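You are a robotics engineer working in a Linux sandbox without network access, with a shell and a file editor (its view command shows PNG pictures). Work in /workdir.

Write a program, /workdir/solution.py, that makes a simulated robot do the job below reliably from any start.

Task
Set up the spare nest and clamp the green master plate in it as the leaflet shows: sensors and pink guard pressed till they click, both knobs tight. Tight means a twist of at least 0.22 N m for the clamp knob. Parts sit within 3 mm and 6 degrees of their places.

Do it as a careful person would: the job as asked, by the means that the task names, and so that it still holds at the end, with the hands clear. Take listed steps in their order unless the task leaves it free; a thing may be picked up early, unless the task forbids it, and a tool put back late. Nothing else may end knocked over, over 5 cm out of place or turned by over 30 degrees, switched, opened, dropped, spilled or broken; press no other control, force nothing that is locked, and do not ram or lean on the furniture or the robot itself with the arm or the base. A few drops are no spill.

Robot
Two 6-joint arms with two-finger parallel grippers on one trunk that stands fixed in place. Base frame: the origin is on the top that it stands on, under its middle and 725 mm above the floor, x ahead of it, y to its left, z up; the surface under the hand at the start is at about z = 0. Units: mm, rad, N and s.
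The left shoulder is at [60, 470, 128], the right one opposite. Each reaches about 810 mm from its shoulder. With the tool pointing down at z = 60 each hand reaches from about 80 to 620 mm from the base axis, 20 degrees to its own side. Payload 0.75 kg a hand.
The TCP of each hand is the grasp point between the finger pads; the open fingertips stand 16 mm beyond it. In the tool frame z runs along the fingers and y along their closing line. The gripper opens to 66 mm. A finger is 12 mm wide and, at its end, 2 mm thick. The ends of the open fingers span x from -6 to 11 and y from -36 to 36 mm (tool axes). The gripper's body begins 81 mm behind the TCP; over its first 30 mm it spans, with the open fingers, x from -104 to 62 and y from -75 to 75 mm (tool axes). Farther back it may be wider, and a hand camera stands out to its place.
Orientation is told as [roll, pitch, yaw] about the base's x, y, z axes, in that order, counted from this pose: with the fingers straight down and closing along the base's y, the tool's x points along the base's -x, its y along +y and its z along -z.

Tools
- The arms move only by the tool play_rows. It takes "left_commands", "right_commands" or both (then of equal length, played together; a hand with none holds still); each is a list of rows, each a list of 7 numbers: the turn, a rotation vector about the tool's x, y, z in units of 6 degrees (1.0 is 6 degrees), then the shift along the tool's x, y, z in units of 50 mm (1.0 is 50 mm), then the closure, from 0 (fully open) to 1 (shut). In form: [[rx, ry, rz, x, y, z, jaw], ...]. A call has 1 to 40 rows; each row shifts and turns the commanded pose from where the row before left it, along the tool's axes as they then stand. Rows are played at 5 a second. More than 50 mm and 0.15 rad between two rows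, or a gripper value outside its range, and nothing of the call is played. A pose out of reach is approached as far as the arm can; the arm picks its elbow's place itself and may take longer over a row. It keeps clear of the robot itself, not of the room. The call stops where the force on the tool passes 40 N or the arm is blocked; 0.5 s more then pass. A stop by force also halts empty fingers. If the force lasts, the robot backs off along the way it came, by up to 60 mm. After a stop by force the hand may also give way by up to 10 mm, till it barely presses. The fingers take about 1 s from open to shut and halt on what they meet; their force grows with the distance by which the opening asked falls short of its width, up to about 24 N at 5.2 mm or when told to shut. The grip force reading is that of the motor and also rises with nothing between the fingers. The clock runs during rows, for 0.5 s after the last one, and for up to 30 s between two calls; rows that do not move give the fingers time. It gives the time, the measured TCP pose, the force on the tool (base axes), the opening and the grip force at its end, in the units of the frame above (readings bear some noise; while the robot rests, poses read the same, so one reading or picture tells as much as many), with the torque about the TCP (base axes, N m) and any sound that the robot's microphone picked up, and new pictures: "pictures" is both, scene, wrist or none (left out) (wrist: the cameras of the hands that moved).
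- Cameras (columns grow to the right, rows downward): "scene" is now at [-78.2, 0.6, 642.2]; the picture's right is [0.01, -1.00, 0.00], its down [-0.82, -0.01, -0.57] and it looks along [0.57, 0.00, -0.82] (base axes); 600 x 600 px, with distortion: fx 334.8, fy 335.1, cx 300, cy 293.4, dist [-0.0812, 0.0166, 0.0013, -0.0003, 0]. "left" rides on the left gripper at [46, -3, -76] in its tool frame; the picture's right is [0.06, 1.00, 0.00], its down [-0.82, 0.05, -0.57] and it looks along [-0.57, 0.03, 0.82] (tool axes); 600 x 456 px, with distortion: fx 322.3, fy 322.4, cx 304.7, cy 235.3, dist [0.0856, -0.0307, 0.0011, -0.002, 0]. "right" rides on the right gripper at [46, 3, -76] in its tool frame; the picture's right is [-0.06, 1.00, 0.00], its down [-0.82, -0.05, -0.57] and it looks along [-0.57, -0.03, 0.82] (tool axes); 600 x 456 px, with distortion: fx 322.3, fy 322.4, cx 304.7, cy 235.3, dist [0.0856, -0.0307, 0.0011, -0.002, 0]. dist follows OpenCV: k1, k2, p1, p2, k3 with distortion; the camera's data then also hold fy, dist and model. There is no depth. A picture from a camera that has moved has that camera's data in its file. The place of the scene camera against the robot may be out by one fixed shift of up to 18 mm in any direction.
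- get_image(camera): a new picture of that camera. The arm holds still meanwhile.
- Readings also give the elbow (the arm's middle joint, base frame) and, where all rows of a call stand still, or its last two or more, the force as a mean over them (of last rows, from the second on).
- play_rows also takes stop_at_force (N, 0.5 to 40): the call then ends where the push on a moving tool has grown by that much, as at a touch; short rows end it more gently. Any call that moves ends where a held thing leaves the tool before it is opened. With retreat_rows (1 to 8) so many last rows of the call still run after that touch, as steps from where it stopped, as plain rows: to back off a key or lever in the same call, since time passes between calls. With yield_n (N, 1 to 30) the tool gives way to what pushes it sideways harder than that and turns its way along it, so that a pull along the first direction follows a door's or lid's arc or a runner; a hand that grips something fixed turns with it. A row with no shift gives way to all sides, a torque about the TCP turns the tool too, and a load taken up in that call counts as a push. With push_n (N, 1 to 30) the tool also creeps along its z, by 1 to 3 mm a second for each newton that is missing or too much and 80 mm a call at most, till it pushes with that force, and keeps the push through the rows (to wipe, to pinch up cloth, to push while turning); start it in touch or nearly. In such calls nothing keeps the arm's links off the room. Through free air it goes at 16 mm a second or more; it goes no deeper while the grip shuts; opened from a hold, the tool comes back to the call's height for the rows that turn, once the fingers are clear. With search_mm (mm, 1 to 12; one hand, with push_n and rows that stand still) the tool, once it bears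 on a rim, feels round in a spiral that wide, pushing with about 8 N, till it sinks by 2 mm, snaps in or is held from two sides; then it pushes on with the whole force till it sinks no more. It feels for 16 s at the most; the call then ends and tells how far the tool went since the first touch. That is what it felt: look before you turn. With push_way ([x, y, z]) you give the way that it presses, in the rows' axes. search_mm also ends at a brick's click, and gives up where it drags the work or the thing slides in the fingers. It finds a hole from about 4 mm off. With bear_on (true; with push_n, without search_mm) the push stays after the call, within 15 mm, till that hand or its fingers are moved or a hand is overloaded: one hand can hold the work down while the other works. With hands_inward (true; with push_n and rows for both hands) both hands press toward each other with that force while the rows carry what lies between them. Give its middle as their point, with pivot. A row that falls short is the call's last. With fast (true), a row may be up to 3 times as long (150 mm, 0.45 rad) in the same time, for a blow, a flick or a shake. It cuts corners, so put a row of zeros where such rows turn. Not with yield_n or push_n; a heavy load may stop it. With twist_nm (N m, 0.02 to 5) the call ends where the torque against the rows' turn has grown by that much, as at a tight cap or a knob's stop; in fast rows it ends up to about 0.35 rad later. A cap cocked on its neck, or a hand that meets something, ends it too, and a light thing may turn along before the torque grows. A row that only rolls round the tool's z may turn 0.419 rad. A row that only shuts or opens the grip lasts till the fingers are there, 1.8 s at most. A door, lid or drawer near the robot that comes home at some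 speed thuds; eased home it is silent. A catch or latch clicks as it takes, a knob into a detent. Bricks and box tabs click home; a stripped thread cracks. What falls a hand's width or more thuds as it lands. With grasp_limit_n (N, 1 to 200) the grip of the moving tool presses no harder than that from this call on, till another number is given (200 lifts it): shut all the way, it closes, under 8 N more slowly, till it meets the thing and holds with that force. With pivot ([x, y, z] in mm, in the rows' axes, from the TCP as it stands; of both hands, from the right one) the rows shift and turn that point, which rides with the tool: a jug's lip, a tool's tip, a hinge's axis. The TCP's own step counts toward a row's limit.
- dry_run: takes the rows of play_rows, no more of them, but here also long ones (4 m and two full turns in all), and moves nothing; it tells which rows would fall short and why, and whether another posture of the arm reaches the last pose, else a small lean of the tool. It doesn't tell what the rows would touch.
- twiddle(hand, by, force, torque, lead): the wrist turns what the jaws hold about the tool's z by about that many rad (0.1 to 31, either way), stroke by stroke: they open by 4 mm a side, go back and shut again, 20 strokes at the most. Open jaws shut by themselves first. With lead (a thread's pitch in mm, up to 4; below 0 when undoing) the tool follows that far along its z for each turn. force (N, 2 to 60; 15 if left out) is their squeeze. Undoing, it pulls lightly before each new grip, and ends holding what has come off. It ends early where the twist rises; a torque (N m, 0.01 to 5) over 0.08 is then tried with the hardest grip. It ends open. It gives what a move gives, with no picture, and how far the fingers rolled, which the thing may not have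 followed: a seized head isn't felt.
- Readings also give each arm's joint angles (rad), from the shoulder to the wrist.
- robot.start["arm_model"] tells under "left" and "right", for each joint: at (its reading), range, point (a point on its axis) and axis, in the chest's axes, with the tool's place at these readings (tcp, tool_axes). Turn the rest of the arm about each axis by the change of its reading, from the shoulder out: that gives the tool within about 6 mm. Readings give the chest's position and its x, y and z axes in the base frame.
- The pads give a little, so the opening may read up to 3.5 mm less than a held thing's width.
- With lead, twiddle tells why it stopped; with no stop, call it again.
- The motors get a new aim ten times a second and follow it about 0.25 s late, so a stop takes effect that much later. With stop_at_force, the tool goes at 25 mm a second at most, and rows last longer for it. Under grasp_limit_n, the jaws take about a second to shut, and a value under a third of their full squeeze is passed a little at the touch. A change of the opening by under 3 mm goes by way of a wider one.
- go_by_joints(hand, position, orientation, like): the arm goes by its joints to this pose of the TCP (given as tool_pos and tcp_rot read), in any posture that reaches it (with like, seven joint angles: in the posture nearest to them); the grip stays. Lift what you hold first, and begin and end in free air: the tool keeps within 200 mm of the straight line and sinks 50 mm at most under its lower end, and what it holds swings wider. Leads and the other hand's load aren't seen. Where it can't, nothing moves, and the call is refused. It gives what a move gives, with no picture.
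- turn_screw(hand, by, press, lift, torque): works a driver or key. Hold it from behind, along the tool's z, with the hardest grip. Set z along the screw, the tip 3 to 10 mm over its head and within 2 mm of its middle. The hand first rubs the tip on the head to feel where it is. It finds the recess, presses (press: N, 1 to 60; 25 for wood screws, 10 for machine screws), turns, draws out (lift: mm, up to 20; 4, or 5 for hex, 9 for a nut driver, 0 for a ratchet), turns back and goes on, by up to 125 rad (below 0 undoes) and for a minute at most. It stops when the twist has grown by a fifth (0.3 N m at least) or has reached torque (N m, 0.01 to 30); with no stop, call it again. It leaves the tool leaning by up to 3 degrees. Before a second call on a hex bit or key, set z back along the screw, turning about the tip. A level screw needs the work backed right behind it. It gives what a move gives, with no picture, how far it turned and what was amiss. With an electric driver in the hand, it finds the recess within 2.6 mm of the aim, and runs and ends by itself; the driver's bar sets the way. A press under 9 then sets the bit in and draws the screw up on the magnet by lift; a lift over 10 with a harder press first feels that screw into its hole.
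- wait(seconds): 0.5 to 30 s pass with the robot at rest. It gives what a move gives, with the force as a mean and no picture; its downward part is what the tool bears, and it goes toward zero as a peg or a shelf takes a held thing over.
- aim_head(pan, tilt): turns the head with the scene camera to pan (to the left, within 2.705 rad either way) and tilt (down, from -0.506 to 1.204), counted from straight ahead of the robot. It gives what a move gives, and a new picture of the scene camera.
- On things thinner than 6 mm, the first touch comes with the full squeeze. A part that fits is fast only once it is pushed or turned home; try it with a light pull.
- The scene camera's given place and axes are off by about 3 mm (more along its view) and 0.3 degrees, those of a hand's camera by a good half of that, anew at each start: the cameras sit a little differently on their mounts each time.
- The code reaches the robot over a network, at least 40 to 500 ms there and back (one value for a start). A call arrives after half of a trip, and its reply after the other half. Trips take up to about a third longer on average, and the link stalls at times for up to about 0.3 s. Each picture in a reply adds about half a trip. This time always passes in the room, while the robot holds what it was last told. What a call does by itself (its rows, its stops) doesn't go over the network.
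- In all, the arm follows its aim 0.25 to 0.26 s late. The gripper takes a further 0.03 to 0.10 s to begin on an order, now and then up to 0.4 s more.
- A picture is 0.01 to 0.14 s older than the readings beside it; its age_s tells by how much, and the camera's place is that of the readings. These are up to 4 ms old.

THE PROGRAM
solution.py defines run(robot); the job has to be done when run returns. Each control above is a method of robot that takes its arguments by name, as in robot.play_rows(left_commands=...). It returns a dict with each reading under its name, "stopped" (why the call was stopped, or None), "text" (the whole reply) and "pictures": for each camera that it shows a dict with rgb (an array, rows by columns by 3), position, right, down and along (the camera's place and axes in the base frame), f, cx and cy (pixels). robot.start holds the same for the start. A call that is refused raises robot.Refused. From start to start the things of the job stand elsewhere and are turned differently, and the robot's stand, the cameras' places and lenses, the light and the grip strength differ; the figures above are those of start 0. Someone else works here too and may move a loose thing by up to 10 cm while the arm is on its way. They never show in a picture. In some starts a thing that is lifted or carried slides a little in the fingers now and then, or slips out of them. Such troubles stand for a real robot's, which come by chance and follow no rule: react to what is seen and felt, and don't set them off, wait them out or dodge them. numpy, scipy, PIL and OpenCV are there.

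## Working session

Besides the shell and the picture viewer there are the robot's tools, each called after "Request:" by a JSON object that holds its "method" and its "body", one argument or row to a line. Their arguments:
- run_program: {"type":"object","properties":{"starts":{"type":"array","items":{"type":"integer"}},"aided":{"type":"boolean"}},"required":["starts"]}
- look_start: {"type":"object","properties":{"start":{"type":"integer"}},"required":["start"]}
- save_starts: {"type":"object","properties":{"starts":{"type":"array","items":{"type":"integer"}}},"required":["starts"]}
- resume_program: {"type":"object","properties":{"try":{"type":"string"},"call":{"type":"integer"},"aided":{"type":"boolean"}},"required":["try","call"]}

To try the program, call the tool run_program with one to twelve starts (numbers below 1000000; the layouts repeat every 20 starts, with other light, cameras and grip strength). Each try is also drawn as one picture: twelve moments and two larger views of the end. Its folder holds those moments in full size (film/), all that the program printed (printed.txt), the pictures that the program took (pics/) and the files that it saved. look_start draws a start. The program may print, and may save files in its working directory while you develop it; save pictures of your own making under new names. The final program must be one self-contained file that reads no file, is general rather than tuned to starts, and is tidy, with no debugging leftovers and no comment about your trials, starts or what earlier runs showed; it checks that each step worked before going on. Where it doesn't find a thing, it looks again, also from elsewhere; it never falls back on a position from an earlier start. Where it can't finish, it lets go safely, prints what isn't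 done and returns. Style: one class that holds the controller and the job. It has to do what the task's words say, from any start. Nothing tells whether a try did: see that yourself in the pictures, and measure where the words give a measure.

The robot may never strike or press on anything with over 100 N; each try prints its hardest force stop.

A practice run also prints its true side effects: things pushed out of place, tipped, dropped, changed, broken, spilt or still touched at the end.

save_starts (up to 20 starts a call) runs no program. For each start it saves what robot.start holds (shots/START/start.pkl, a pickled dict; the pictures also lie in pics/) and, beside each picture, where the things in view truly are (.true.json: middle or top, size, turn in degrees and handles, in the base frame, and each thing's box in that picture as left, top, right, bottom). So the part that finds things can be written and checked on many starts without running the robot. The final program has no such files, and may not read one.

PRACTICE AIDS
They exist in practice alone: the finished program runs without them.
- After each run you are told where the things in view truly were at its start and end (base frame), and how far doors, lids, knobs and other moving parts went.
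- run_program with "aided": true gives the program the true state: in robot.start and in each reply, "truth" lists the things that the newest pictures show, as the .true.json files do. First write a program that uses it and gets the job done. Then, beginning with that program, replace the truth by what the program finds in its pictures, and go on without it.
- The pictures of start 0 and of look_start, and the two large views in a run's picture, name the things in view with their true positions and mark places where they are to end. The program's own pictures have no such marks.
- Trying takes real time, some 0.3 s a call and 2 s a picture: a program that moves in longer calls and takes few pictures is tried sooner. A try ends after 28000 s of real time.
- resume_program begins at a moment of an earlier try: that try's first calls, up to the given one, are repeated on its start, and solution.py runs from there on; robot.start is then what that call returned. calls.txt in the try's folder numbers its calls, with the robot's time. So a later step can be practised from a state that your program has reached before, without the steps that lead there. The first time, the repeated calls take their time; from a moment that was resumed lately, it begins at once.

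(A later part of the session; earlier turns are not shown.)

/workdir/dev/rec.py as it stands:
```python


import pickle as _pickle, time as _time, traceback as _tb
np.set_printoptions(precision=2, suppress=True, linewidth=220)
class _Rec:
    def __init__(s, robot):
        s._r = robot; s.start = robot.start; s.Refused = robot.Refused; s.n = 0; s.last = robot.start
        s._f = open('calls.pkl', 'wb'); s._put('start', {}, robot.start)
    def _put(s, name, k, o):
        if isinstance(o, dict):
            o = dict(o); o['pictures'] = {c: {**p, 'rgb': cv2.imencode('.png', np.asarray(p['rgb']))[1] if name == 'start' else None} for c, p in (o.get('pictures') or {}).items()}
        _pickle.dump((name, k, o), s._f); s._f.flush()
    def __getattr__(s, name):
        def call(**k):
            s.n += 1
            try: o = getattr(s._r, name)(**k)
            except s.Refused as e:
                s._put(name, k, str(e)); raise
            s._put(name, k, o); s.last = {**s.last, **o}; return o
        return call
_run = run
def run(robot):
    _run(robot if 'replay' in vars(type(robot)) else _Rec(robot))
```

```bash
cd /workdir; ls; wc -l src/* dev/*; ls runs | tail -20; cat mk.sh; free -m; nproc
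```

```text
__pycache__
dev
dry.sh
exp
lib
mk.sh
pics
runs
sheet.py
shots
solution.py
src
start0
tmp
   135 src/a_math.py
   190 src/b_shapes.py
   179 src/c_vision.py
    84 src/d_gripper.py
    87 src/e_kinds.py
   225 src/f_finding.py
    18 src/l_const.py
   299 src/m_job.py
   353 src/n_handle.py
   236 src/o_search.py
    53 dev/aid.py
    32 dev/dry.py
     4 dev/pics.py
    23 dev/rec.py
    16 dev/state.py
    15 dev/sv.py
    12 dev/tl.py
    74 dev/util.py
  2035 total
015_start60
015_start80
016_start0
017_start0
018_start1
018_start10
018_start13
018_start15
018_start17
018_start19
018_start2
018_start4
018_start5
018_start7
019_start0
019_start2
019_start3
019_start6
019_start8
019_start9
#!/bin/sh
# usage: mk.sh [exp file]  -> dev build with recorder
cd /workdir; cat src/[a-z]_*.py "$@" dev/rec.py > solution.py; python -m py_compile solution.py
               total        used        free      shared  buff/cache   available
Mem:            3984         325        3258          13         629        3659
Swap:              0           0           0
2
```

```bash
cd /workdir; cat src/l_const.py; cat src/m_job.py
```

```text
# ---------------------------------------------------------------------------- the job

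# Views of the nest: how far short of its middle and aside of it, height, lean and roll.
CALIBRATION_VIEWS = [(150, 0, 220, 0.05, 0.0), (70, 0, 165, 0.3, 0.0), (130, 70, 150, 0.0, 0.9),
                     (130, -70, 150, 0.0, -0.9), (40, 0, 160, 0.25, 2.3), (160, 0, 135, -0.15, 0.0)]
APPROACH = 50.0
FINGER_PLAY = 12.0
STIR_DEPTH = 4.5
PADS = np.array([2.5, 0.0, 11.0])
REGRASP_COST = 2.5
CLUTTER_HEIGHT = 58.0
ROLL_LIMIT = 2.8
KNOB_TWIST = 0.3
SURE = 0.8
CLICKING = ("sensor", "guard")
MOST_SETBACKS = 45


class NestJob:
    """Drives both arms through the leaflet's steps."""

    def __init__(self, robot):
        self.robot = robot
        self.clicks = 0
        self.arms = {hand: self.new_arm(hand) for hand in HANDS}
        self.take_readings(robot.start)
        for arm in self.arms.values():
            arm.aim = arm.q + np.mean(dead_band(arm.q), 0)
        self.nest = self.scene_pose = self.bench = self.last_seen = None
        self.furniture, self.parts, self.steps, self.mishaps = [], [], [], []
        self.hand, self.not_found = HANDS[0], set()
        self.dice = np.random.default_rng(0)

    def new_arm(self, hand):
        start = self.robot.start
        shoulder = np.add(start["chest position"], start["arm_model"][hand]["point"][1])
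        mount = inverse(tool_reading(start, hand)) @ camera_pose(start["pictures"][hand])
        return SimpleNamespace(shoulder=shoulder, mount=mount, errors=np.zeros(18), sightings=[], tint=None, jaw=0.0, held=None)

    # ------------------------------------------------------------------------ readings

    def take_readings(self, reply):
        for hand, arm in self.arms.items():
            arm.q = joints_for(arm.shoulder, tool_reading(reply, hand))
            arm.opening = reply[hand + "_grip_width"]
        self.listen(reply)

    def listen(self, reply):
        self.clicks += any(sound in str(reply.get("heard")) for sound in ("snap", "click"))

    def tool(self, hand, q=None):
        """Where the tool truly is at these joint readings (by default the present ones)."""
        arm = self.arms[hand]
        return true_tool(arm.shoulder, arm.errors, arm.q if q is None else q)

    def joints(self, hand, tool):
        """The joint readings at which the tool is truly at this pose."""
        arm = self.arms[hand]
        q = joints_for(arm.shoulder + arm.errors[9:12], tool)
        return q - joint_errors(arm.errors, q)

    def reaches(self, hand, tool, margin=0.0):
        q = self.joints(hand, tool)
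        return bool(((q > JOINT_LOW + margin) & (q < JOINT_HIGH - margin)).all())

    def look(self, hand):
        arm = self.arms[hand]
        tool, reply = self.tool(hand), self.robot.get_image(camera=hand)
        self.listen(reply)
        view = view_of(reply["pictures"][hand], tool @ nudged(arm.mount, arm.errors[12:]))
        mask_fingers(view, tool, arm.opening)
        return view

    def things(self, *but):
        """All that stands in the room, as far as it is known."""
        standing = [part for part in self.parts if not any(part is arm.held for arm in self.arms.values())]
        return [thing for thing in self.furniture + standing if not any(thing is other for other in but)]

    # ------------------------------------------------------------------------ moving

    def play(self, hand, aims, rest=1, **options):
        """Commands these joint aims, one a row, and then holds still for some rows."""
        arm, self.hand = self.arms[hand], hand
        rows, pose = [], arm_frames(arm.shoulder, arm.aim)[2]
        for aim in aims:
            target = arm_frames(arm.shoulder, aim)[2]
            step = difference(target, pose)
            count = int(max(np.linalg.norm(step[:3]) / 48, np.linalg.norm(step[3:]) / 0.145)) + 1
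            for _ in range(count):
                turning, shifting = (step[3:] / count) @ pose[:3, :3], (step[:3] / count) @ pose[:3, :3]
                rows.append([*map(float, turning / np.radians(6)), *map(float, shifting / 50), arm.jaw])
                pose = nudged(pose, step / count)
            arm.aim = aim
        rows += [[0.0] * 6 + [arm.jaw]] * rest
        for first in range(0, len(rows), 40):
            reply = self.robot.play_rows(**{hand + "_commands": rows[first:first + 40]}, **options)
            self.take_readings(reply)
            if reply["stopped"]:
                arm.aim = arm.q + np.mean(dead_band(arm.q), 0)
                break
        return reply

    def leading(self, hand, route):
        """Aims that lead each joint through the route by as much as its friction holds it back."""
        arm = self.arms[hand]
        aims, reached, lead = [], arm.q, arm.aim - arm.q
        for target in route:
            backwards, forwards = dead_band(target)
            moves = np.abs(target - reached) > SMALLEST_MOVE
            lead = np.where(moves, np.where(target > reached, forwards, backwards), np.clip(lead, backwards, forwards))
            reached = np.where(moves, target, reached)
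            aims.append(target + lead)
        return aims

    def follow(self, hand, route, exact=False, in_touch=False):
        """Moves along these joint readings.

        The robot's solver stops up to a millimetre short of a row. In an exact move a slight
        rocking of the wrist keeps it working.
        """
        arm = self.arms[hand]
        aims = np.array(self.leading(hand, [*route, route[-1]]))
        if exact:
            aims[-2::-2, 5] += 0.028
        reply = self.play(hand, aims, rest=0)
        if reply["stopped"]:
            raise RuntimeError(f"the {hand} arm was stopped: {reply['stopped']}")
        if arm.held and arm.opening < 3:
            raise RuntimeError(f"the {arm.held.kind} has slipped out of the fingers")
        if not in_touch:
            arm.aim = arm.q + np.clip(arm.aim - arm.q, *dead_band(arm.q))
        return reply

    def paced(self, hand, corners, pace):
        """Joint readings along a polyline, pace mm a row at most, easing in and out."""
        dense = np.concatenate([np.linspace(a, b, 8, endpoint=False) for a, b in zip(corners, corners[1:])] + [corners[-1:]])
        tools = [self.tool(hand, q) for q in dense]
        steps = np.array([difference(b, a) for a, b in zip(tools, tools[1:])])
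        lengths = np.maximum(np.linalg.norm(steps[:, :3], axis=1), 300 * np.linalg.norm(steps[:, 3:], axis=1))
        along = np.r_[0, np.cumsum(lengths + 1e-9)]
        count = int(along[-1] / pace) + 3
        speeds = np.minimum(np.minimum(np.arange(count), np.arange(count)[::-1]) + 0.5, 2.5)
        return np.array([np.interp(np.cumsum(speeds) / speeds.sum() * along[-1], along, joint) for joint in dense.T]).T

    def straight(self, hand, goal):
        """Joint readings along the straight line from the tool to the goal."""
        start = self.tool(hand)
        step = difference(goal, start)
        shares = np.linspace(0, 1, int(np.linalg.norm(step[:3]) / 12) + 2)[1:]
        return [self.arms[hand].q] + [np.clip(self.joints(hand, nudged(start, share * step)), JOINT_LOW - 0.12, JOINT_HIGH + 0.06)
                                      for share in shares]

    def glide(self, hand, goal, pace=14):
        self.follow(hand, self.paced(hand, self.straight(hand, goal), pace), exact=True)

    def raised(self, hand, q, lift):
        """The joint readings with the tool higher, and drawn in as far as the reach demands."""
        tool = shift(z=lift) @ self.tool(hand, q)
        wrist = tool[:3, 3] - HAND_LENGTH * tool[:3, 2] - self.arms[hand].shoulder
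        excess = max(np.hypot(*wrist[:2]) - np.sqrt(max(588 ** 2 - wrist[2] ** 2, 0)), 0)
        return np.clip(self.joints(hand, shift(*-excess * unit(wrist[:2])) @ tool), JOINT_LOW, JOINT_HIGH) if lift else q

    def travel(self, hand, goal, pace=38):
        """Goes to the goal by the lowest route that keeps well clear of everything."""
        arm = self.arms[hand]
        ends = arm.q, np.clip(self.joints(hand, goal), JOINT_LOW - 0.1, JOINT_HIGH + 0.05)
        points = np.r_[finger_points(arm.opening), BODY_POINTS]
        if arm.held:
            points = np.r_[points, carry(arm.grip, surface_points(arm.held.shape))]
        relief = relief_of(self.things())
        wide, options = np.maximum(relief.wide, np.float32(CLUTTER_HEIGHT - 10)), []
        for lifts in sorted(((a, b) for a in (0, 25, 50, 90, 160) for b in (0, 25, 50, 90, 160)), key=sum):
            tops = [self.raised(hand, q, lift) for q, lift in zip(ends, lifts)]
            tools = np.array([self.tool(hand, q) for q in np.linspace(*tops, int(np.abs(tops[1] - tops[0]).max() / 0.035) + 2)])
            risk = sum(weight * np.clip(margin - headroom(heights, tools, points), 0, 25).sum()
                       for heights, margin, weight in ((wide, 15, 1), (relief.near, 8, 5)))
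            options.append((risk + 0.05 * sum(lifts), tops))
            if risk == 0:
                break
        self.follow(hand, self.paced(hand, [ends[0], *min(options, key=lambda option: option[0])[1], ends[1]], pace))

    def miss(self, hand, goal, point, q=None):
        """The step that a point (in tool axes) still lacks to its place at the tool's goal."""
        return difference(goal @ shift(*point), self.tool(hand, q) @ shift(*point))

    def closing_in(self, hand, goal, point, used=(0, 1, 3, 4, 5), start=None):
        """The joint readings that bring the point to its goal by the used joints alone."""
        q, used = np.array(self.arms[hand].q if start is None else start), list(used)
        weights = np.array([1, 1, 1 in used, 15, 15, 100])
        for _ in range(2):
            error = self.miss(hand, goal, point, q)
            slopes = np.array([error - self.miss(hand, goal, point, q + 1e-3 * np.eye(6)[joint]) for joint in used]).T / 1e-3
            q[used] += np.linalg.lstsq(slopes * weights[:, None], error * weights, rcond=None)[0]
        return q

    def settle(self, hand, goal, point, tolerance=0.5, height_tolerance=2.5):
        """Brings a point over its goal. The elbow, which sticks and slips the most, is kept still."""
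        for _ in range(3):
            error = self.miss(hand, goal, point)
            off_height = abs(error[2]) > height_tolerance
            if not off_height and np.hypot(*error[:2]) < tolerance and abs(error[5]) < 0.012:
                break
            target = self.closing_in(hand, goal, point, [0, 3, 4, 5] + [1] * int(off_height))
            self.follow(hand, np.linspace(self.arms[hand].q, target, 3 + int(abs(error[2]) / 4))[1:], exact=True)

    def approach(self, hand, goal, point, height, tolerance=0.5):
        """Brings the point straight over its goal, with the elbow already bent as the goal needs it."""
        start = self.closing_in(hand, shift(z=height + 6) @ goal, point, start=self.joints(hand, goal))
        self.glide(hand, self.tool(hand, start))
        self.settle(hand, shift(z=height) @ goal, point, tolerance, height / 2)

    def sink(self, hand, goal, point, stir=0.0, turns=2.5):
        """Lowers the point slowly to its goal; if something stops it, the soft arm bears on that.

        With stir, the point circles in a spiral that wide over the last millimetres, to find a hole.
        """
        drop, end = -self.miss(hand, goal, point)[2], self.closing_in(hand, goal, point)
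        wrist = 0, 3, 4, 5
        probes = [(goal, wrist), (shift(x=1) @ goal, wrist), (shift(y=1) @ goal, wrist), (shift(z=1) @ goal, (1, *wrist))]
        base, *ways = (self.closing_in(hand, probe, point, used, end) for probe, used in probes)
        last = min(drop, STIR_DEPTH) * bool(stir)
        steps = [(0, 0, height) for height in np.linspace(drop, last, 3 + int(abs(drop - last) / 2.5))[1:]]
        for share in np.linspace(0, 1, int(8 * turns) + 1)[1:] if stir else ():
            radius, angle = stir * (0.25 + 0.75 * share), 2 * np.pi * turns * share
            steps.append((radius * np.cos(angle), radius * np.sin(angle), last * (1 - share)))
        route = end + np.array(steps + [(0, 0, 0)] * bool(stir)) @ (np.array(ways) - base)
        return self.follow(hand, route, exact=True, in_touch=True)

    def set_opening(self, hand, opening, **options):
        self.arms[hand].jaw = float(np.clip(1 - opening / FULL_OPENING, 0, 1))
        return self.play(hand, [], **options)

    def park(self, hand):
        shoulder = self.arms[hand].shoulder
        goal = reaching(shoulder, shoulder + [250, 0, 190], lean=0.1)
        if np.abs(self.joints(hand, goal) - self.arms[hand].q).max() > 0.15:
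            self.travel(hand, goal)

    # ------------------------------------------------------------------------ calibration

    def find_nest(self):
        """Finds the nest in the scene picture, and levels that camera on it."""
        picture = self.robot.get_image(camera="scene")["pictures"]["scene"]
        view = view_of(picture, camera_pose(picture))
        pose = shift(400, 0, 0)
        edges = outline(view, NEST, pose)
        pose = best_poses(view, edges, poses_around(pose, pose[:3, 3], span(88, 8), span(144, 8), 0, 0, 0, span(0.3, 0.06)), 3)[0]
        pose = best_poses(view, edges, poses_around(pose, pose[:3, 3], span(10, 2), span(6, 2), span(16, 8), 0, 0, span(0.04, 0.02)), 1.2)[0]
        fit = fit_shape([view], NEST, pose @ shift(z=-pose[2, 3]), [30, 30, 12, 0.006, 0.006, 0.1], pose[:3, 3], start=pose, reaches=(3, 2, 1.5, 1.5))
        if fit.share < 0.35:
            raise RuntimeError("the scene camera did not find the nest")
        self.note('large', view, fit)
        level = shift(*fit.pose[:2, 3]) @ turn(z=heading(fit.pose))
        self.scene_pose = level @ inverse(fit.pose) @ view.pose
        self.nest = thing_of("nest", NEST, level)
        self.furniture = [self.nest, thing_of("leaflet", LEAFLET, level)]
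        self.steps = [[SimpleNamespace(kind=kind, pose=level @ pose, part=None) for kind, pose in step] for step in leaflet_steps()]

    def centre_camera(self, hand, views):
        """Finds the hand camera's seat from where it sees the open fingers."""
        arm = self.arms[hand]
        views = [seen_from(view, arm.mount, free=np.ones_like(view.free)) for view in views]
        fit = best_fit(views, fingertips_shape(arm.opening), np.eye(4), [2, 2, 2] + [1e-4] * 3, np.zeros(3), (),
                       (span(5, 0.5), span(4, 0.5), span(6, 1), 0, 0, 0), count=8)
        self.note('fingers', hand, fit)
        if fit.share > 0.6:
            arm.mount = inverse(fit.pose) @ arm.mount

    def sight_nest(self, hand, view, doubt):
        """Measures the hand camera's pose on the nest; doubt is the angle by which it may be out."""
        eye, things = view.pose[:3, 3], self.things(self.nest)
        edges = outline(view, NEST, self.nest.pose, things)
        turns = [span(doubt, doubt / 7)] * 3
        starts = best_poses(view, edges, poses_around(self.nest.pose, self.tool(hand)[:3, 3], 0, 0, 0, *turns), 1 + 22 * doubt, 4)
        reaches = [reach for reach in (16, 10, 6) if reach < 3 + 100 * doubt] + [4, 3, 2, 1.5]
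        fit = max((fit_shape([view], NEST, self.nest.pose, [30] * 3 + [0.15] * 3, eye, things, start, reaches) for start in starts),
                  key=lambda trial: trial.count)
        self.note('sight', hand, view, fit)
        if fit.share > 0.55 and fit.count > 80:
            arm = self.arms[hand]
            arm.sightings.append((arm.q, self.nest.pose @ inverse(fit.pose) @ view.pose))
            self.fit_errors(arm)

    @staticmethod
    def fit_errors(arm):
        to_tool = inverse(arm.mount)

        def misses(scaled):
            errors = scaled * ERROR_SPREAD
            seat = nudged(arm.mount, errors[12:]) @ to_tool
            steps = [difference(true_tool(arm.shoulder, errors, q) @ seat, camera @ to_tool) for q, camera in arm.sightings]
            return np.r_[np.ravel(steps / np.array([0.6] * 3 + [0.003] * 3)), scaled]

        arm.errors = least_squares(misses, arm.errors / ERROR_SPREAD, loss="soft_l1", f_scale=2.5).x * ERROR_SPREAD

    def calibrate(self, hand):
        arm = self.arms[hand]
        toward = unit((self.nest.pose[:3, 3] - arm.shoulder) * [1, 1, 0])
        inward = np.sign(arm.shoulder[1])
        views = []
        for back, aside, height, lean, roll in CALIBRATION_VIEWS:
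            point = self.nest.pose[:3, 3] - back * toward + aside * inward * np.cross(UP, toward) + height * UP
            goal = reaching(arm.shoulder, point, lean, roll * inward)
            if self.reaches(hand, goal):
                self.travel(hand, goal)
                views.append(self.look(hand))
                self.sight_nest(hand, views[-1], (0.15, 0.06, 0.03)[min(len(arm.sightings), 2)])
        if len(arm.sightings) < 3:
            raise RuntimeError(f"the {hand} camera did not recognise the nest")
        self.centre_camera(hand, views)
        self.fit_errors(arm)
        arm.tint = np.median(np.concatenate([bench_tint(view, self.nest) for view in views]), 0)
        self.park(hand)

    def note(self, *args):
        pass
```

```bash
cd /workdir; cat src/n_handle.py
```

```text
    # ------------------------------------------------------------------------ planning

    def strain(self, hand, tools):
        """How awkward each tool pose is for the arm; infinite where it cannot work."""
        shoulder = self.arms[hand].shoulder + self.arms[hand].errors[9:12]
        q, above = joints_for(shoulder, tools), joints_for(shoulder - APPROACH * UP, tools)
        reached = ((np.minimum(q, above) > JOINT_LOW) & (np.maximum(q, above) < JOINT_HIGH)).all(-1)
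        lean = np.arccos(np.clip(-tools[:, 2, 2], -1, 1))
        cost = (2.5 * lean ** 2 + 8 * tools[:, 2, 1] ** 2 + 4 * np.maximum(1.0 - q[:, 2], 0) ** 2
                + 0.03 * q[:, 5] ** 2 + 0.3 * q[:, 3] ** 2)
        for mishap in (tool for which, tool in self.mishaps if which == hand):
            apart = np.linalg.norm(tools[:, :3, 3] - mishap[:3, 3], axis=1) / 120
            turned_by = np.linalg.norm(tools[:, :3, :3] - mishap[:3, :3], axis=(1, 2)) / 0.6
            cost += 0.7 * np.exp(-apart ** 2 - turned_by ** 2)
        return np.where(reached, cost, np.inf)

    @staticmethod
    def crowding(relief, tools, widths):
        """A cost for things near the gripper at each pose; infinite where it would hit one."""
        room = headroom(relief.near, tools, BODY_POINTS)
        cost = np.where(room > 5, np.clip(1 - room / 25, 0, 1), np.inf)
        for width in set(widths):
            chosen = np.flatnonzero((widths == width) & (room > 5))
            open_fingers = finger_points(min(width + FINGER_PLAY, FULL_OPENING))
            touching = headroom(relief.close, tools[chosen], np.r_[open_fingers, finger_points(width + 4)]) < -0.6
            cost[chosen] += (np.where(touching, np.inf, 0) + 0.6 * (headroom(relief.near, tools[chosen], open_fingers) < -0.6)
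                             + 0.4 * (headroom(relief.wide, tools[chosen], BODY_POINTS) < 12))
        return cost

    def grasp_costs(self, kind, poses, relief):
        """The cost of each grasp at each pose, by (pose, symmetry, grasp, hand)."""
        tools = (poses[:, None] @ kind.symmetries)[:, :, None] @ np.array([grasp.tool for grasp in kind.grasps])
        chosen = np.nonzero((tools[..., 2, 2] < -np.cos(1.1)) & (np.abs(tools[..., 2, 1]) < 0.3))
        costs = np.full((*tools.shape[:3], len(HANDS)), np.inf)
        strains = np.stack([self.strain(hand, tools[chosen]) for hand in HANDS], -1)
        reached = np.isfinite(strains).any(1)
        chosen = tuple(index[reached] for index in chosen)
        widths, own_costs = np.array([(grasp.width, grasp.cost) for grasp in kind.grasps])[chosen[2]].T
        costs[chosen] = strains[reached] + (self.crowding(relief, tools[chosen], widths) + own_costs / 2)[:, None]
        return costs

    def free_spots(self, relief):
        """Roomy spots on the bench: between the arms, and in front of each."""
        room = RELIEF_CELL * cv2.distanceTransform((relief.close <= 0).astype(np.uint8), cv2.DIST_L2, 3)
        spots = []
        for low, high in (((110, -90), (240, 90)), ((200, -480), (440, -140)), ((110, -330), (260, -90)), ((110, 90), (260, 300))):
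            grid = np.stack(np.meshgrid(*(np.arange(a, b + 1, 10.0) for a, b in zip(low, high))), -1).reshape(-1, 2)
            free = sample(room, (grid - RELIEF_CORNER) / RELIEF_CELL)
            best = np.argmax(np.minimum(free, 110) - 0.1 * np.linalg.norm(grid - grid.mean(0), axis=1))
            spots.append((grid[best], free[best]))
        return spots

    def plan(self, part, seats=(), but=()):
        """The first leg of the easiest way to get the part to the first seat, or with no seats out of the way.

        The way may lead through rests on the bench and through the other seats, to change hands or grips.
        """
        kind, relief = KINDS[part.kind], relief_of(self.things(part, *but))
        places = [(part.pose, np.inf)] + [(seat.pose, REGRASP_COST * (seat is not seats[0])) for seat in seats]
        for spot, free in self.free_spots(relief) if part.kind != "plate" else ():
            for rest, cost in kind.rests:
                radius = np.linalg.norm(carry(rest, kind.shape.hull)[:, :2], axis=1).max()
                yaws = [0] if kind.is_round and abs(rest[2, 2]) > 0.9 else np.arange(12) * np.pi / (12 if kind.spins == 2 else 6)
                if free > radius + 12 and (seats or np.linalg.norm(spot - part.pose[:2, 3]) > 90):
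                    places += [(shift(*spot) @ turn(z=yaw) @ rest, REGRASP_COST + cost) for yaw in yaws]
        poses, fees = (np.array(column) for column in zip(*places))
        index = np.arange(len(poses))
        is_seat, is_end = (index > 0) & (index <= len(seats)), index == 1 if seats else index > 0
        costs = self.grasp_costs(kind, poses, relief)
        taking = costs.min(1).reshape(len(poses), -1)
        askew = np.repeat([grasp.tool[2, 2] ** 2 < np.cos(kind.seat_lean) ** 2 for grasp in kind.grasps], len(HANDS))
        setting = np.where(is_seat[:, None], np.where(askew, np.inf, 2 * taking), taking)
        to_go = np.where(is_end, 0.0, np.inf)
        for _ in range(4):
            onward = setting + (fees + to_go)[:, None]
            to_go = np.where(is_end, 0.0, (taking + onward.min(0)).min(1))
        choice = np.argmin(taking[0] + onward.min(0))
        place, (grasp, hand) = np.argmin(onward[:, choice]), divmod(choice, len(HANDS))
        start, goal = (poses[index] @ kind.symmetries[np.argmin(costs[index, :, grasp, hand])] for index in (0, place))
        return SimpleNamespace(cost=to_go[0], part=part, hand=HANDS[hand], grasp=kind.grasps[grasp], start=start, goal=goal,
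                               seat=seats[place - 1] if is_seat[place] else None, is_last=is_end[place])

    # ------------------------------------------------------------------------ measuring

    def around(self, point, *but):
        """The things that could hide something at this point."""
        held = [SimpleNamespace(shape=arm.held.shape, pose=self.tool(hand) @ arm.grip) for hand, arm in self.arms.items() if arm.held]
        near = [thing for thing in self.things(*but) if distance(thing.shape, carry(inverse(thing.pose), point)) < 120]
        return held + near

    def measure(self, view, part, reach):
        """Refits a standing part that lies within reach of where it is thought to be."""
        kind = KINDS[part.kind]
        middle = carry(part.pose, kind.middle)
        upright_and_round = kind.is_round and abs(part.pose[2, 2]) > 0.99
        shifts, turns = span(reach, max(reach / 12, 0.7)), 0 if upright_and_round else span(0.02 * reach, 0.05)
        fit = best_fit([view], part.shape, part.pose, part.spread, middle, self.around(middle, part), (shifts, shifts, 0, 0, 0, turns))
        self.note('measure', view, part, fit)
        return fit

    def measure_held(self, hand, view):
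        """Refits the held part, which can slide and pitch between the pads; tells whether it was recognised."""
        arm = self.arms[hand]
        in_tool = seen_from(view, inverse(self.tool(hand)) @ view.pose)
        spread = np.array([1.0, 0.2, 1.0, 0.004, 0.03, 0.004])
        searches = [(span(6, 1), 0, span(8, 1), 0, span(0.3, 0.03), 0), (span(12, 1.5), 0, span(15, 1.5), 0, span(0.9, 0.05), 0)]
        if arm.held.kind == "plate":
            spread = np.array([1.0, 0.5, 1.0, 0.03, 0.03, 0.05])
            searches = [(0, 0, span(3, 1), span(limit, limit / 6), span(limit, limit / 6), span(limit, limit / 8)) for limit in (0.13, 0.4)]
        for ranges, least in zip(searches, (0.42, 0.5)):
            fit = best_fit([in_tool], arm.held.shape, arm.grip, spread, PADS, (), ranges)
            if np.abs(fit.step / spread).max() > 2:
                fit = fit_shape([in_tool], arm.held.shape, fit.pose, spread, PADS)
            self.note('held', in_tool, arm.held, fit)
            if fit.share > least and fit.count > 15:
                arm.grip = fit.pose
                return True
        return False

    def seen_seat(self, view, seat):
        """How this view's measure of the nest or, for the guard, of the plate moves the seat."""
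        bearer = next(part for part in self.parts if part.kind == "plate") if seat.kind == "guard" else self.nest
        point, shifts = seat.pose[:3, 3], span(4, 1)
        fit = best_fit([view], bearer.shape, bearer.pose, [1.5] * 3 + [0.004] * 3, point, self.around(point, bearer),
                       (shifts, shifts, shifts, 0, 0, 0), count=2)
        self.note('nest', view, bearer, fit)
        trusted = fit.share > 0.55 and fit.count > 30 and np.linalg.norm(fit.step[:3]) < 1.5 + fit.count / 25
        return fit.pose @ inverse(bearer.pose) if trusted else np.eye(4)

    # ------------------------------------------------------------------------ handling

    def find_again(self, plan):
        """Looks at the part from just above the planned grasp, and gives it as it lies now."""
        kind, view = KINDS[plan.part.kind], self.look(plan.hand)
        fit = self.measure(view, plan.part, 15)
        if fit.share > 0.72 * kind.clarity and fit.count > 30:
            plan.part.pose, plan.part.range, plan.part.quality = fit.pose, 0.0, max(plan.part.quality, fit.share)
        elif kind.name == "plate":
            self.forget(plan.part)
        else:
            plan.part.range = np.inf
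        self.observe(plan.hand, view)
        plan.part.range = 200.0
        for part in self.loose_parts(kind.name):
            poses = part.pose @ kind.symmetries
            gaps = [np.linalg.norm(carry(pose, kind.shape.hull) - carry(plan.start, kind.shape.hull), axis=1).max() for pose in poses]
            if min(gaps) < (45 if kind.name == "plate" else 20):
                part.pose = poses[np.argmin(gaps)]
                return part
        raise RuntimeError(f"the {kind.name} no longer lies as it did")

    def take(self, plan):
        hand, arm = plan.hand, self.arms[plan.hand]
        self.park(OTHER[hand])
        self.last_seen, arm.jaw = plan.start[:3, 3], 0.0
        self.travel(hand, shift(z=APPROACH) @ plan.start @ plan.grasp.tool)
        part = self.find_again(plan)
        goal = part.pose @ plan.grasp.tool
        if headroom(relief_of(self.things(part)).core, goal[None], finger_points(plan.grasp.width + FINGER_PLAY))[0] < -3:
            raise RuntimeError(f"something is in the way of the {part.kind}")
        arm.jaw = 1 - min((plan.grasp.width + FINGER_PLAY) / FULL_OPENING, 1)
        self.approach(hand, goal, PADS, 8, 1.5)
        self.sink(hand, goal, PADS)
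        self.settle(hand, goal, PADS, 1.5, 1.6)
        self.note('pre', hand, self.miss(hand, goal, PADS))
        self.set_opening(hand, 0, rest=2)
        part.range = np.inf
        if not -5 < arm.opening - plan.grasp.width < 2.5:
            raise RuntimeError(f"the fingers closed to {arm.opening:.0f} mm on the {part.kind}")
        slid = difference(inverse(self.tool(hand) @ shift(*PADS)) @ goal @ shift(*PADS), np.eye(4)) * [1, 0, 1, 0, 1, 0]
        arm.held, arm.grip = part, nudged(shift(*PADS), slid) @ inverse(plan.grasp.tool @ shift(*PADS))

    def lift(self, hand, height=APPROACH):
        self.glide(hand, shift(z=height) @ self.tool(hand), pace=20)

    def foot(self, hand):
        """The middle of the held part's lower end, in tool axes."""
        arm = self.arms[hand]
        ends = carry(arm.grip, [[0, 0, 0], 2 * KINDS[arm.held.kind].middle])
        return ends[np.argmin(carry(self.tool(hand), ends)[:, 2])]

    def release(self, hand, pose):
        """Lets go of the part, which is to stay at this pose."""
        arm = self.arms[hand]
        arm.held.pose, arm.held.spread, arm.held.range, arm.held = pose, RESTING, np.inf, None
        self.last_seen = pose[:3, 3]
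        self.set_opening(hand, arm.opening + FINGER_PLAY, rest=2)
        self.lift(hand)

    def set_down(self, hand, goal):
        arm = self.arms[hand]
        self.travel(hand, shift(z=45) @ goal @ inverse(arm.grip))
        self.measure_held(hand, self.look(hand))
        tool = goal @ inverse(arm.grip)
        tool[2, 3] -= min(carry(tool, finger_points(arm.opening + FINGER_PLAY))[:, 2].min(), 0)
        self.glide(hand, shift(z=9) @ tool)
        self.sink(hand, shift(z=-3) @ tool, carry(arm.grip, KINDS[arm.held.kind].middle))
        self.release(hand, goal)

    def get_rid_of(self, hand):
        """Sets the held part on the bench, as near to one of its rests as this grip can turn it."""
        arm = self.arms[hand]
        kind, relief = KINDS[arm.held.kind], relief_of(self.things())
        if kind.name == "plate":
            return self.set_down(hand, arm.held.pose)
        hull, options = carry(arm.grip, kind.shape.hull), []
        for spot, free in self.free_spots(relief):
            tools = np.array([reaching(arm.shoulder, [*spot, 0], bank, roll) @ turn(y=pitch)
                              for bank in (0, 0.3) for roll in span(2.7, 0.45) for pitch in span(1.0, 0.1)])
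            tools[:, 2, 3] -= headroom(0 * relief.exact, tools, np.r_[hull, finger_points(arm.opening + FINGER_PLAY)])
            ups = (tools @ arm.grip)[:, 2, :3]
            tipping = np.min([np.arccos(np.clip(np.cos(np.arccos(ups[:, 2]) - np.arccos(rest[2, 2])) if kind.is_round else np.abs(ups @ rest[2, :3]), -1, 1))
                              + 0.05 * cost for rest, cost in kind.rests], 0)
            costs = self.strain(hand, tools) + 8 * tipping + 0.1 * max(80 - free, 0) + 20 * (headroom(relief.near, tools, BODY_POINTS) < 5)
            options.append((costs.min(), tools[costs.argmin()] @ arm.grip))
        self.set_down(hand, min(options, key=lambda option: option[0])[1])

    # ------------------------------------------------------------------------ seating

    def insert(self, hand, seat, goal):
        """Feels the held part into its seat; goal is the seat's pose as this grip needs it."""
        arm, mouth, clicks, unseen = self.arms[hand], KINDS[seat.kind].mouth, self.clicks, 0
        inward = shift(*0.7 * unit((arm.shoulder - goal[:3, 3]) * [1, 1, 0]))
        self.travel(hand, shift(z=mouth + 36) @ goal @ inverse(arm.grip))
        for attempt in range(8):
            view = self.look(hand)
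            unseen += not self.measure_held(hand, view)
            tool, foot = self.seen_seat(view, seat) @ goal @ inverse(arm.grip), self.foot(hand)
            if unseen > 2 or not self.reaches(hand, tool, -0.1):
                break
            aside = inward @ shift(*1.5 * (attempt > 1) * spokes(5)[2 * attempt % 5])
            self.approach(hand, aside @ shift(z=mouth) @ tool, foot, 5, 0.6 if seat.kind == "knob" else 0.8)
            self.note('at', 'above', hand, tool, foot)
            if seat.kind == "knob":
                self.sink(hand, aside @ shift(z=mouth - 5) @ tool, foot)
                if self.start_thread(hand, tool, foot):
                    return
            else:
                self.sink(hand, aside @ shift(z=mouth - 6) @ tool, foot, stir=min(2 + 0.5 * attempt, 3.2))
                self.note('at', 'stirred', hand, tool, foot)
                if -self.miss(hand, tool, foot)[2] < mouth - 2.5 and self.drive_home(hand, tool, foot, clicks):
                    return
            self.lift(hand, mouth + 32 + self.miss(hand, tool, foot)[2])
        raise RuntimeError(f"the {seat.kind} did not go into its seat")

    def drive_home(self, hand, tool, foot, clicks):
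        """Takes a part that has entered its seat all the way; the sensors and the guard have to click."""
        arm = self.arms[hand]
        if arm.held.kind not in CLICKING:
            return self.push_home(hand, tool, foot)
        self.sink(hand, shift(z=-3) @ tool, foot, stir=1.0, turns=1)
        for force in (12, 20, 28):
            if self.clicks == clicks:
                self.play(hand, [], rest=8, push_n=force, push_way=(-self.tool(hand)[2, :3]).tolist())
                arm.aim = arm.q + np.mean(dead_band(arm.q), 0)
                self.note('at', 'pressed %d' % (self.clicks - clicks), hand, tool, foot)
        return self.clicks > clicks

    def push_home(self, hand, tool, foot):
        """Lowers a part that has entered its seat as far as it goes; tells whether that is all the way."""
        stalls = 0
        while stalls < 2:
            height = -self.miss(hand, tool, foot)[2]
            if height > 30 and not stalls:
                self.sink(hand, shift(z=height - 16) @ tool, foot, stir=1.0, turns=1)
            else:
                self.sink(hand, shift(z=max(height - 14, -3)) @ tool, foot, stir=1.0 + stalls, turns=1 + stalls)
            self.note('at', 'pushed', hand, tool, foot)
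            lower = -self.miss(hand, tool, foot)[2]
            if lower < 2.0:
                return True
            stalls += lower > height - 5
        return False

    def roll(self, hand, angle, opening=0.0, **options):
        """Sets the fingers and rolls the wrist to this angle; tells whether the twist has stopped it."""
        arm = self.arms[hand]
        jaw, count = float(1 - opening / FULL_OPENING), int(abs(angle - arm.aim[5]) / 0.41) + 1
        rows = [[0, 0, float((angle - arm.aim[5]) / count / np.radians(6)), 0, 0, 0, jaw]] * count
        reply = self.robot.play_rows(**{hand + "_commands": [[0.0] * 6 + [jaw]] * (jaw != arm.jaw) + rows}, **options)
        self.take_readings(reply)
        arm.jaw, arm.aim = jaw, arm.q + np.mean(dead_band(arm.q), 0) if reply["stopped"] else np.r_[arm.aim[:5], angle]
        if reply["stopped"] and "torque" not in reply["stopped"]:
            raise RuntimeError(f"the {hand} arm was stopped: {reply['stopped']}")
        return bool(reply["stopped"])

    def start_thread(self, hand, tool, foot):
        """Turns the knob that bears on its stud back and then on; tells whether it holds against a light pull."""
        arm = self.arms[hand]
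        self.note('at', 'sunk', hand, tool, foot)
        self.roll(hand, -ROLL_LIMIT)
        self.roll(hand, ROLL_LIMIT, twist_nm=KNOB_TWIST)
        self.note('at', 'started', hand, tool, foot)
        before = self.tool(hand)
        self.follow(hand, np.linspace(arm.q, self.joints(hand, shift(z=11) @ before), 4)[1:], in_touch=True)
        self.play(hand, [], rest=2)
        self.note('at', 'pulled', hand, tool, foot)
        return self.tool(hand)[2, 3] - before[2, 3] < 6

    def tighten(self, hand, seat):
        """Screws the started knob down, stroke by stroke, till the twist stops a stroke twice at the same angle."""
        arm = self.arms[hand]
        knob, arm.held = arm.held, None
        knob.pose, stops = seat.pose, 0
        self.play(hand, [arm.q + dead_band(arm.q)[1] * [0, 1, 1, 0, 0, 0]], rest=2)
        for _ in range(14):
            self.roll(hand, 0.0 if stops else -ROLL_LIMIT, opening=48)
            start = arm.q[5]
            stopped = self.roll(hand, ROLL_LIMIT, twist_nm=KNOB_TWIST)
            self.note('stroke', hand, seat, start, stopped)
            if arm.opening < 28:
                break
            stops = stops + 1 if stopped and (not stops or arm.q[5] - start < 0.4) else int(stopped)
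            if stops == 2:
                arm.held = knob
                return
        raise RuntimeError("the knob did not get tight")

    def sits(self, view, part, seat):
        """Whether the view shows the part in its seat."""
        kind, expected = KINDS[part.kind], self.seen_seat(view, seat) @ part.pose
        middle, tilts = carry(expected, kind.middle), 0.004 if kind.name == "plate" else 0.03
        fit = best_fit([view], part.shape, expected, [1, 1, 2, tilts, tilts, 0.02], middle, self.around(middle, part),
                       (span(2, 1), span(2, 1), span(4, 1), 0, 0, 0))
        self.note('sits', view, part, fit)
        return (fit.share > 0.55 * kind.clarity and fit.count > 15 and np.linalg.norm(fit.step[:2]) < 2.8
                and abs(fit.step[2]) < (5.0 if kind.name == "knob" else 3.0) and np.linalg.norm(fit.step[3:5]) < 0.06)

    def move(self, plan):
        """Carries out one leg of a plan, and checks a part that has reached its own seat."""
        hand, seat = plan.hand, plan.seat
        self.note('plan', plan)
        self.take(plan)
        part = self.arms[hand].held
        is_on_stud = seat and seat.kind == "knob" and np.linalg.norm(part.pose[:3, 3] - seat.pose[:3, 3]) < 10
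        if not is_on_stud:
            self.lift(hand)
            self.measure_held(hand, self.look(hand))
            if not seat:
                return self.set_down(hand, plan.goal)
            self.insert(hand, seat, plan.goal)
        if seat.kind == "knob":
            self.tighten(hand, seat)
        self.release(hand, plan.goal)
        for attempt in range(3):
            if attempt:
                self.look_over(plan.goal[:3, 3], 170, [hand], whim=1.0)
            if self.sits(self.look(hand), part, seat) or seat.kind in CLICKING:
                seat.part = part if plan.is_last else None
                return
        part.spread, part.quality = LEANING, 0.6
        raise RuntimeError(f"the {seat.kind} does not sit in its seat")
```

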